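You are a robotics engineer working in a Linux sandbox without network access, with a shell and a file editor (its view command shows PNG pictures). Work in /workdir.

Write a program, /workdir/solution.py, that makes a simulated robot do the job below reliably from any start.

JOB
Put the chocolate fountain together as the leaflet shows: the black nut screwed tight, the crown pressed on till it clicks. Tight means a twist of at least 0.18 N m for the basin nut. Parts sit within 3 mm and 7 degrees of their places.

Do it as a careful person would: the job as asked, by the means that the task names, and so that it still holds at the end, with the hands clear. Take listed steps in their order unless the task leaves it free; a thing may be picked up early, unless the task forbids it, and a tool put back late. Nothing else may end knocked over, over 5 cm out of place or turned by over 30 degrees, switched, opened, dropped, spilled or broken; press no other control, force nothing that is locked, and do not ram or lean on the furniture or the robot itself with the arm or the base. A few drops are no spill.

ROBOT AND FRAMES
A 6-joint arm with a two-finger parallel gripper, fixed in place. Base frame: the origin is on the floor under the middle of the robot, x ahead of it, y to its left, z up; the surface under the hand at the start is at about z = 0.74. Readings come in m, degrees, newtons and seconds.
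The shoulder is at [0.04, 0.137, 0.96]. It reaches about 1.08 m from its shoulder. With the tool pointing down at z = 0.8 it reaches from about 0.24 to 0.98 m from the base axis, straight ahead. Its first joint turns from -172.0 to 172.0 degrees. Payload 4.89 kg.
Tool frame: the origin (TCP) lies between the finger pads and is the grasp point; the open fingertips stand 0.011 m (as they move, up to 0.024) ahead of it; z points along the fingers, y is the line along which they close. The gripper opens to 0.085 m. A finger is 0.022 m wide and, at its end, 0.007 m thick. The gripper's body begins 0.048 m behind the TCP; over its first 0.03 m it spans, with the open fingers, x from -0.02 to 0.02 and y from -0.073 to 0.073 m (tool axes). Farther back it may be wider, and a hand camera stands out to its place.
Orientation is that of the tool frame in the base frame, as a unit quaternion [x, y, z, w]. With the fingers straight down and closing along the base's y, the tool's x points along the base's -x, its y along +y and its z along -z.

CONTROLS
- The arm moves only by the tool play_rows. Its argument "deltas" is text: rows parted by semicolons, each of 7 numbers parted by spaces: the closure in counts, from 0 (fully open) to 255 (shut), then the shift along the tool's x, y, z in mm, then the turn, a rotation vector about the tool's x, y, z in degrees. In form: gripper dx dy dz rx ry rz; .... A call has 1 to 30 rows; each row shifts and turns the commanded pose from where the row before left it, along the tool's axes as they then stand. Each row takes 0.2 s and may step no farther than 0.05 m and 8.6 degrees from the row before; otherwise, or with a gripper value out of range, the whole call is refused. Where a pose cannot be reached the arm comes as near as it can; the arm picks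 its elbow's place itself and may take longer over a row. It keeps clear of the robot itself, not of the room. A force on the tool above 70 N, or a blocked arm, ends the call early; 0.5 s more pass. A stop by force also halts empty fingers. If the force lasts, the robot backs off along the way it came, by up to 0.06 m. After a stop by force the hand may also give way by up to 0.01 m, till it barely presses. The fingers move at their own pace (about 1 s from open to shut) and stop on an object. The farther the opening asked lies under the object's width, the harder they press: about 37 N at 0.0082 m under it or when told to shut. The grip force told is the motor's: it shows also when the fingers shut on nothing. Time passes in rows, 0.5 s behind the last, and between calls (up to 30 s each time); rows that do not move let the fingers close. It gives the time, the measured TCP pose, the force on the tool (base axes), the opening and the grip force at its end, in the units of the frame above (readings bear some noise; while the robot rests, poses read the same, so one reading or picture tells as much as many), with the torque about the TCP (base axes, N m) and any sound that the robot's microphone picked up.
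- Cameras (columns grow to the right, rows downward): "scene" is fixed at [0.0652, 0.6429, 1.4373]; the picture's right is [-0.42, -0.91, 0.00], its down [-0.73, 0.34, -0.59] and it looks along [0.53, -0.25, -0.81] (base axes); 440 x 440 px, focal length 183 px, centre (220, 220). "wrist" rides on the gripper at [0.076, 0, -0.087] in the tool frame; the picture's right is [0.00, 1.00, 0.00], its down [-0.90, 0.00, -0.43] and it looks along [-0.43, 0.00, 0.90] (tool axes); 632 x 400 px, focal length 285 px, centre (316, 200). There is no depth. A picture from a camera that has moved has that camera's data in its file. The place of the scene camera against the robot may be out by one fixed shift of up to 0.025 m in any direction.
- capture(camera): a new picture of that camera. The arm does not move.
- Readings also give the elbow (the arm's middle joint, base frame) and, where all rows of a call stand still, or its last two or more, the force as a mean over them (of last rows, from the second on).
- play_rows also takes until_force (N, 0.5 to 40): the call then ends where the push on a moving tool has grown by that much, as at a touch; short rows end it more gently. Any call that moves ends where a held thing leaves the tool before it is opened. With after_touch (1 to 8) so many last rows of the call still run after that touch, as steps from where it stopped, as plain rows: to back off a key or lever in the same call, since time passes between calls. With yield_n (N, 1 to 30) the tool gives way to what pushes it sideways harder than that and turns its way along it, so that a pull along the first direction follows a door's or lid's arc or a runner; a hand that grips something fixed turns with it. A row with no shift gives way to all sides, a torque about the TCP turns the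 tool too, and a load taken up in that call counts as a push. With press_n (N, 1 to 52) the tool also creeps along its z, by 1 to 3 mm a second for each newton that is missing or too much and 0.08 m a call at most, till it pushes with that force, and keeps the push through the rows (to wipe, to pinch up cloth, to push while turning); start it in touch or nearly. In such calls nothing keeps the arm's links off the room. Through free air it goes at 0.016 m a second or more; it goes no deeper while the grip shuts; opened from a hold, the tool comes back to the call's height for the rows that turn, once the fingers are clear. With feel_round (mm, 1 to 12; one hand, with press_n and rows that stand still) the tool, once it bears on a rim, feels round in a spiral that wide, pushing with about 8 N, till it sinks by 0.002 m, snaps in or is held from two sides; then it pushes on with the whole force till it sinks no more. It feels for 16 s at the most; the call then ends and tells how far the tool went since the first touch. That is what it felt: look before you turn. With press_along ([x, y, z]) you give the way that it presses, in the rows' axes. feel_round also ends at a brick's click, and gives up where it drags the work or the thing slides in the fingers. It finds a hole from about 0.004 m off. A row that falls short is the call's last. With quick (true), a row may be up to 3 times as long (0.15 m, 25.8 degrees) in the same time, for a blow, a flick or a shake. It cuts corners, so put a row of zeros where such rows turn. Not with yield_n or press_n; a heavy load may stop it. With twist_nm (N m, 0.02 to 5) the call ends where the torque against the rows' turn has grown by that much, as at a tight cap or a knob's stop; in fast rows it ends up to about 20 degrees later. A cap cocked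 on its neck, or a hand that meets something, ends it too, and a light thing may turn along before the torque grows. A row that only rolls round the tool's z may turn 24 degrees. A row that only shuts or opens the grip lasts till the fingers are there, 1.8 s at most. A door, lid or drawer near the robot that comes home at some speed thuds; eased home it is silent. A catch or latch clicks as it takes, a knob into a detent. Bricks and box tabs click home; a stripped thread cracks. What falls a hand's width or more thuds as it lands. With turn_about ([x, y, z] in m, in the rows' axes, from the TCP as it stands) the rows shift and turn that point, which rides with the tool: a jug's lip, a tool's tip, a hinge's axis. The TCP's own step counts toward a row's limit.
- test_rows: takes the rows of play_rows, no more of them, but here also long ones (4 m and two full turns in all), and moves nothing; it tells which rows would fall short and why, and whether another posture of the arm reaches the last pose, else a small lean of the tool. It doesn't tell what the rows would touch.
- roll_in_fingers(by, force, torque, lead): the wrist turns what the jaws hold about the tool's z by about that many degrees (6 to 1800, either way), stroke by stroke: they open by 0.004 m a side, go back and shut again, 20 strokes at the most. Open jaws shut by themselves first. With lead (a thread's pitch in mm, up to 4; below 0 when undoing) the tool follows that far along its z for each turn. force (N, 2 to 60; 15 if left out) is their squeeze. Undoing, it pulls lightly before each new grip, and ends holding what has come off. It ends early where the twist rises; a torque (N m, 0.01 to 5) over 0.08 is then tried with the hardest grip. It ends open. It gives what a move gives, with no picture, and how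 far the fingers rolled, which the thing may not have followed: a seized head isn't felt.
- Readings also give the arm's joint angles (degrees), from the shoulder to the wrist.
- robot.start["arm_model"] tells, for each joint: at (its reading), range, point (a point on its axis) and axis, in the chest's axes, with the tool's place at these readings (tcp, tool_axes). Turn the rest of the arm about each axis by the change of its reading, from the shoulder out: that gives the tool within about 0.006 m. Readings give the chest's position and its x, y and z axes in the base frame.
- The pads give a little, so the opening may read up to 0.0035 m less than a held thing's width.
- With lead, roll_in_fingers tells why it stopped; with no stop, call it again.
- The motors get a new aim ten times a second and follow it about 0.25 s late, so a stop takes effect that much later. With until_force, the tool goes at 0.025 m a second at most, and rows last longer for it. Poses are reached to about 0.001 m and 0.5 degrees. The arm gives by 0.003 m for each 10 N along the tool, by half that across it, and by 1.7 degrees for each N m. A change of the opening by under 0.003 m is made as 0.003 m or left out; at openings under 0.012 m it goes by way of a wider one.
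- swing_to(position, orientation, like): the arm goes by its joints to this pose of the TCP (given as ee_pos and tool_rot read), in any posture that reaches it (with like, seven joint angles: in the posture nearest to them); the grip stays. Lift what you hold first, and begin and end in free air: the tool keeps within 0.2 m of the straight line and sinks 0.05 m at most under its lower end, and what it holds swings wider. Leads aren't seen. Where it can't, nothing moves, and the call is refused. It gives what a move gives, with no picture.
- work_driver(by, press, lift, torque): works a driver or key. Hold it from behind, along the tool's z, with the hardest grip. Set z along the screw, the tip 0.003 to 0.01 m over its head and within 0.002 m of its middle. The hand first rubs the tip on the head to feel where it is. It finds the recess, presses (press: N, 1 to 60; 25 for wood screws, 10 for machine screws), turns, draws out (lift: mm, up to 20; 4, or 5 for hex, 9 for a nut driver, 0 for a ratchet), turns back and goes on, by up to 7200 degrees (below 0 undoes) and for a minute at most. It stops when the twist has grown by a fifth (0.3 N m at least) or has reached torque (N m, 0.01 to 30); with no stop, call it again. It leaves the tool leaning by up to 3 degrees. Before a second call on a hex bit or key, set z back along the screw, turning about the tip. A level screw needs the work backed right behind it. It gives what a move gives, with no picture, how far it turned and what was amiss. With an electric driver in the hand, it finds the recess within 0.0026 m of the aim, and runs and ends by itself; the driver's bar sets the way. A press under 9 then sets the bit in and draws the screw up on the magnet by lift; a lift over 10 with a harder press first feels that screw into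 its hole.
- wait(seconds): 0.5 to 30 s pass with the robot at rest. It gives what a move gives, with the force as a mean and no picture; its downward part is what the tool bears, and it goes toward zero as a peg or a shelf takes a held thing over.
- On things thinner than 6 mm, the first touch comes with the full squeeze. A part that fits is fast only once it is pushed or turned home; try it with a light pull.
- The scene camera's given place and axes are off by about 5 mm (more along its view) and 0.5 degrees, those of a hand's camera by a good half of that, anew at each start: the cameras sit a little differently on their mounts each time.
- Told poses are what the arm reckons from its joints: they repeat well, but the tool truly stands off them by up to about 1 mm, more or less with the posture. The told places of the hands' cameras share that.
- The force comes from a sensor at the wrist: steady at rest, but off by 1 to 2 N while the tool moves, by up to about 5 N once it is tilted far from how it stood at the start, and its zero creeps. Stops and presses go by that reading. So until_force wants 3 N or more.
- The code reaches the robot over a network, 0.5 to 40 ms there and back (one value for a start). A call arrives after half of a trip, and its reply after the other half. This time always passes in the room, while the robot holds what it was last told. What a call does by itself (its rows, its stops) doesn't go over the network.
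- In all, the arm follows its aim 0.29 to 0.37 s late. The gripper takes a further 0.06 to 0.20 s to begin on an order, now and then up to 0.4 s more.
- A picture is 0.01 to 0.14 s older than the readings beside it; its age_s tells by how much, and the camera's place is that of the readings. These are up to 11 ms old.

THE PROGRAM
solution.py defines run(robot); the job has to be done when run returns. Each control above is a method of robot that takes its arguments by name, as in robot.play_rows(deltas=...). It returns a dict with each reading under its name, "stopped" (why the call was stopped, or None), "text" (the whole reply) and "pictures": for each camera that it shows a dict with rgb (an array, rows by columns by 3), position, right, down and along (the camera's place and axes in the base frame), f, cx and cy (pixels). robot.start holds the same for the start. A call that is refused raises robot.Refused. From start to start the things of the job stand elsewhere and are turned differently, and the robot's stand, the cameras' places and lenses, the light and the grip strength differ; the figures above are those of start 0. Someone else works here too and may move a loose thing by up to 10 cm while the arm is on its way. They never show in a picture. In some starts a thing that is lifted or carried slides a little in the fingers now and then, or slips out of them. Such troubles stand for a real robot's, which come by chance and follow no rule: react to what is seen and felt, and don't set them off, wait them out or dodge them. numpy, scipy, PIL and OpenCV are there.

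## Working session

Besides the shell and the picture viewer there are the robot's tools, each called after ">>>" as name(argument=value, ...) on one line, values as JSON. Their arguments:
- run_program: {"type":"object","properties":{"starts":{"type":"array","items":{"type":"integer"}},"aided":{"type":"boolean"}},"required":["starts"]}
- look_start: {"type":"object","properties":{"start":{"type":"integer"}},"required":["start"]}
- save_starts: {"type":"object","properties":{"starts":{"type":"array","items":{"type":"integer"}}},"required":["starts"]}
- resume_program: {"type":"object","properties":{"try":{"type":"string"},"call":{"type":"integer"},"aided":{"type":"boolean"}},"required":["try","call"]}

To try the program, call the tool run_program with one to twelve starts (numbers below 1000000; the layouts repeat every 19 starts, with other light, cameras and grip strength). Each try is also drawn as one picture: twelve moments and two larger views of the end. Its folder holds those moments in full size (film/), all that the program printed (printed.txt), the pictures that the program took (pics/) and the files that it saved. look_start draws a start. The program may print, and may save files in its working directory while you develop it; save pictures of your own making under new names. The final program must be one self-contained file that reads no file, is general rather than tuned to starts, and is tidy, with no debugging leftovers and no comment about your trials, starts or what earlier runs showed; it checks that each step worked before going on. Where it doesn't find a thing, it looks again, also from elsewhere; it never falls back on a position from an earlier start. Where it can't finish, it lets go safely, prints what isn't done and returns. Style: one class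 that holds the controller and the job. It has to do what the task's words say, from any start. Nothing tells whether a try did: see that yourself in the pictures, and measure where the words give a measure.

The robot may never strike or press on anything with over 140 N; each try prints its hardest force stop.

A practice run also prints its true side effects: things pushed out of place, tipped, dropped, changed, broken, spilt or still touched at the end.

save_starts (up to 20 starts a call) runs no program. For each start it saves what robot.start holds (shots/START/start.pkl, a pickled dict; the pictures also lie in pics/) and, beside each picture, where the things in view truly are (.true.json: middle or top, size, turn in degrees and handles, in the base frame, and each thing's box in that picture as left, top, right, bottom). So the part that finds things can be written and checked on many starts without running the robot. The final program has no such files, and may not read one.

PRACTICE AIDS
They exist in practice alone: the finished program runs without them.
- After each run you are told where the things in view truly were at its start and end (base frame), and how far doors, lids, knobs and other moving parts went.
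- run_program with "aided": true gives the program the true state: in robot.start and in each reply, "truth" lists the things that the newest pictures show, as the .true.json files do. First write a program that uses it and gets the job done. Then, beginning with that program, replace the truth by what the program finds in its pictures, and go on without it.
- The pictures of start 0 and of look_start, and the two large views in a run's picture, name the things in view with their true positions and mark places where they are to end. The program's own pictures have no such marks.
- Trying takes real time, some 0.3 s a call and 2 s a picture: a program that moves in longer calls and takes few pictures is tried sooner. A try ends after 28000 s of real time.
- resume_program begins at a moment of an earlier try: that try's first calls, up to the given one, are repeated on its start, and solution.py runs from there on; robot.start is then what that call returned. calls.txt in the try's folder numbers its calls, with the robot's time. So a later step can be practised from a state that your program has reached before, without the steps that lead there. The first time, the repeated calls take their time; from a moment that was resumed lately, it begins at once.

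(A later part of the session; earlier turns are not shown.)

View /workdir/runs/040_start1012/film.png

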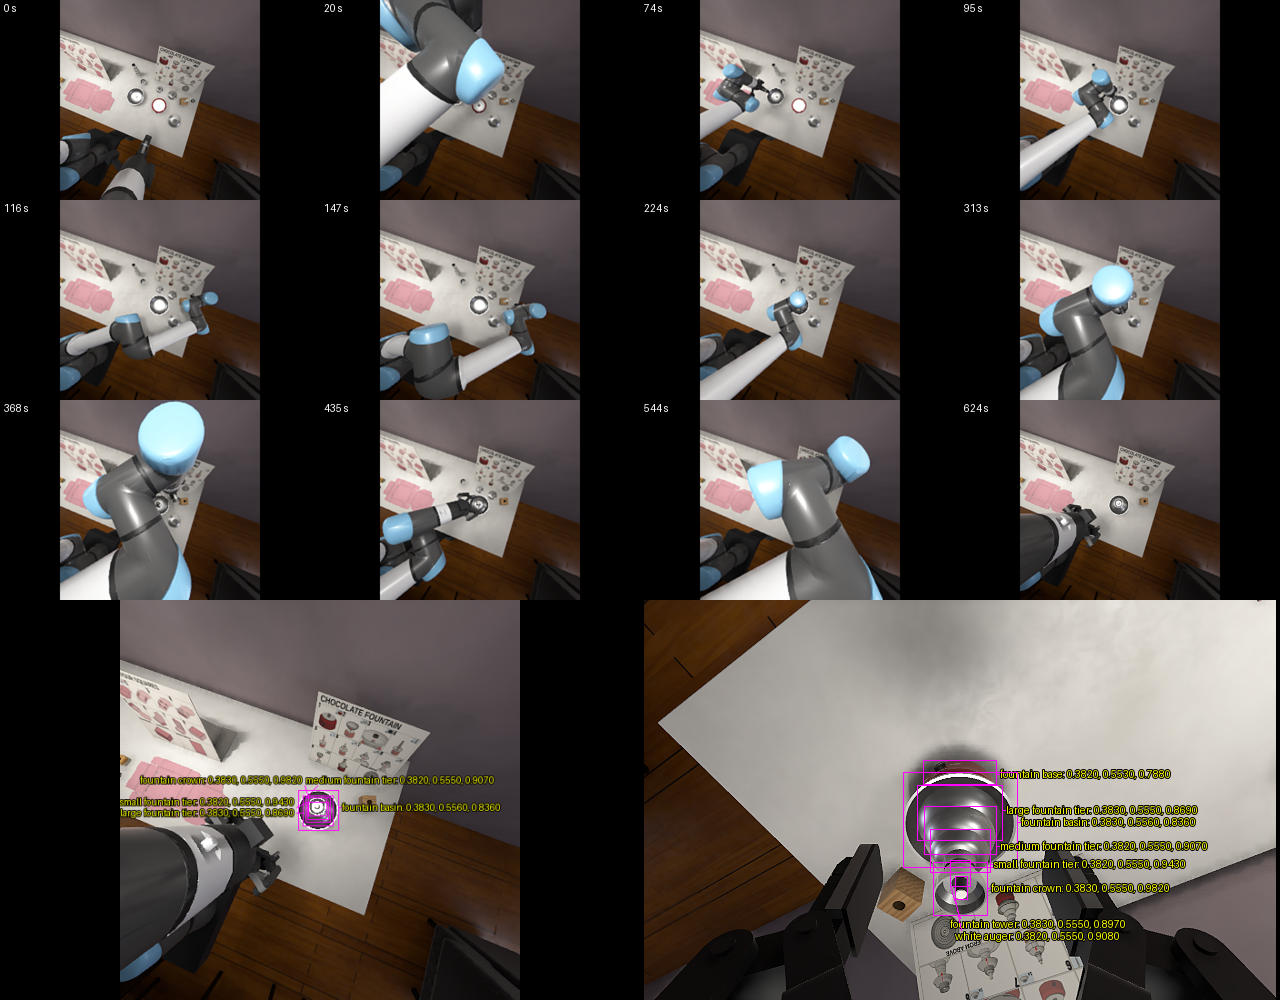

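View /workdir/runs/040_start1021/film.png

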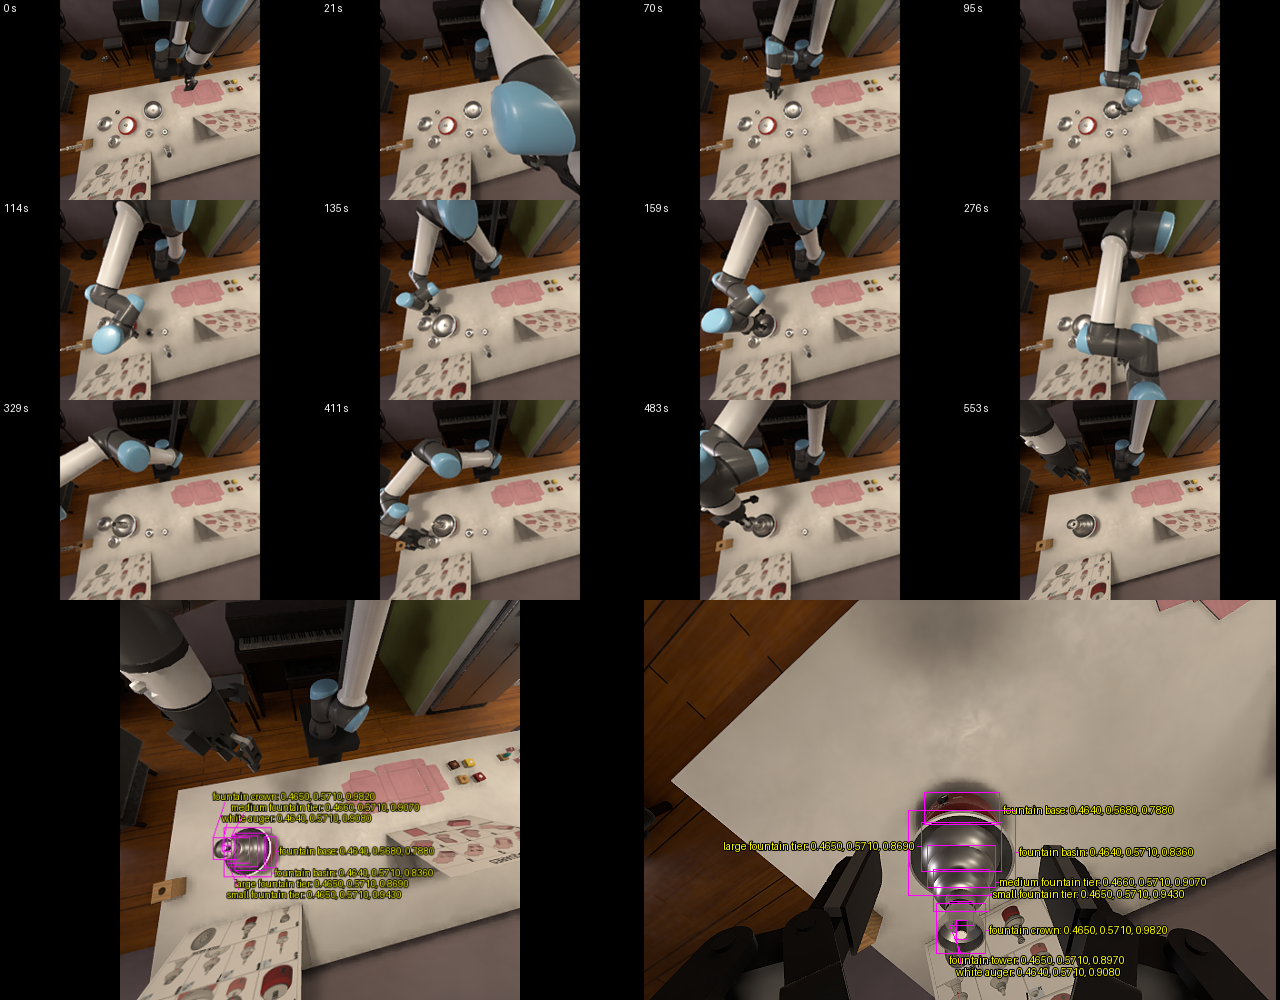

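```bash
cd /workdir; python3 - <<'E'
import glob,cv2,numpy as np,re
tiles=[]
for s in range(1010,1022):
    d=f'runs/040_start{s}'
    calls=[l.split() for l in open(d+'/calls.txt')]
    last=max(i for i,c in enumerate(calls) if c[3]=='roll_in_fingers')
    k=sum(c[3]=='capture' for c in calls[:last])
    fs=sorted(glob.glob(d+'/pics/*_wrist.png'))[1:]
    im=cv2.imread(fs[k]); cv2.putText(im,str(s),(5,30),0,1,(0,255,255),2)
    tiles.append(cv2.resize(im,(474,300)))
    print(s,[ (c[1],c[3]) for c in calls[last-1:last+5]])
cv2.imwrite('/tmp/nuts.png',np.vstack([np.hstack(tiles[i:i+3]) for i in range(0,12,3)]))
E
md5sum solution.py runs/040_start1021/solution.py
```

```text
1010 [('189.4', 'roll_in_fingers'), ('228.9', 'roll_in_fingers'), ('229.9', 'play_rows'), ('231.6', 'play_rows'), ('232.6', 'play_rows'), ('234.0', 'play_rows')]
1011 [('206.7', 'roll_in_fingers'), ('245.5', 'roll_in_fingers'), ('246.6', 'play_rows'), ('248.1', 'play_rows'), ('249.0', 'play_rows'), ('250.5', 'play_rows')]
1012 [('224.3', 'roll_in_fingers'), ('264.3', 'roll_in_fingers'), ('265.4', 'play_rows'), ('266.8', 'play_rows'), ('267.8', 'play_rows'), ('269.3', 'play_rows')]
1013 [('198.9', 'roll_in_fingers'), ('238.5', 'roll_in_fingers'), ('239.5', 'play_rows'), ('241.0', 'play_rows'), ('241.9', 'play_rows'), ('243.3', 'play_rows')]
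1014 [('194.8', 'roll_in_fingers'), ('235.3', 'roll_in_fingers'), ('236.4', 'play_rows'), ('238.1', 'play_rows'), ('239.1', 'play_rows'), ('240.6', 'play_rows')]
1015 [('200.0', 'roll_in_fingers'), ('238.4', 'roll_in_fingers'), ('239.4', 'play_rows'), ('241.0', 'play_rows'), ('242.0', 'play_rows'), ('243.4', 'play_rows')]
1016 [('198.9', 'roll_in_fingers'), ('240.1', 'roll_in_fingers'), ('241.2', 'play_rows'), ('242.9', 'play_rows'), ('243.9', 'play_rows'), ('245.4', 'play_rows')]
1017 [('204.4', 'roll_in_fingers'), ('244.8', 'roll_in_fingers'), ('245.9', 'play_rows'), ('247.6', 'play_rows'), ('248.6', 'play_rows'), ('250.1', 'play_rows')]
1018 [('190.1', 'roll_in_fingers'), ('228.6', 'roll_in_fingers'), ('229.6', 'play_rows'), ('231.3', 'play_rows'), ('232.2', 'play_rows'), ('233.7', 'play_rows')]
1019 [('195.1', 'roll_in_fingers'), ('234.0', 'roll_in_fingers'), ('235.1', 'play_rows'), ('236.5', 'play_rows'), ('237.5', 'play_rows'), ('238.9', 'play_rows')]
1020 [('192.0', 'roll_in_fingers'), ('229.6', 'roll_in_fingers'), ('230.6', 'play_rows'), ('232.3', 'play_rows'), ('233.5', 'play_rows'), ('235.0', 'play_rows')]
1021 [('220.5', 'roll_in_fingers'), ('260.3', 'roll_in_fingers'), ('261.4', 'play_rows'), ('263.1', 'play_rows'), ('264.1', 'play_rows'), ('265.6', 'play_rows')]
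19dede7aee1e5b6aa83820e908c19728  solution.py
19dede7aee1e5b6aa83820e908c19728  runs/040_start1021/solution.py
```

View /tmp/nuts.png

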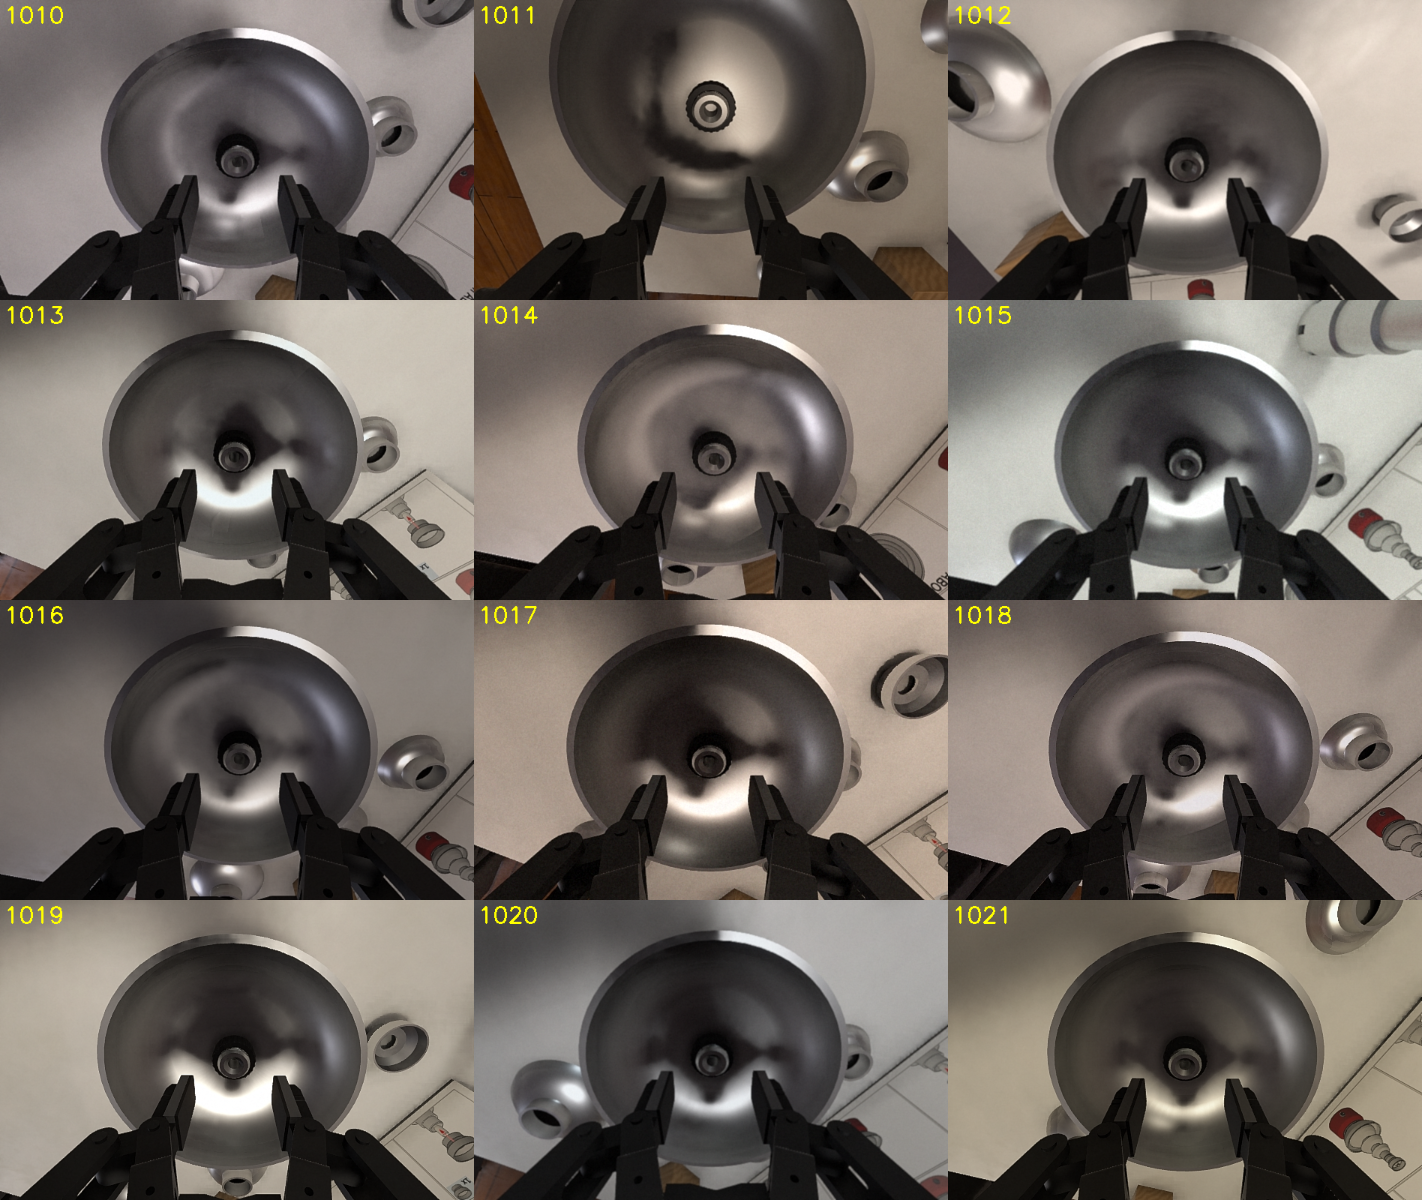

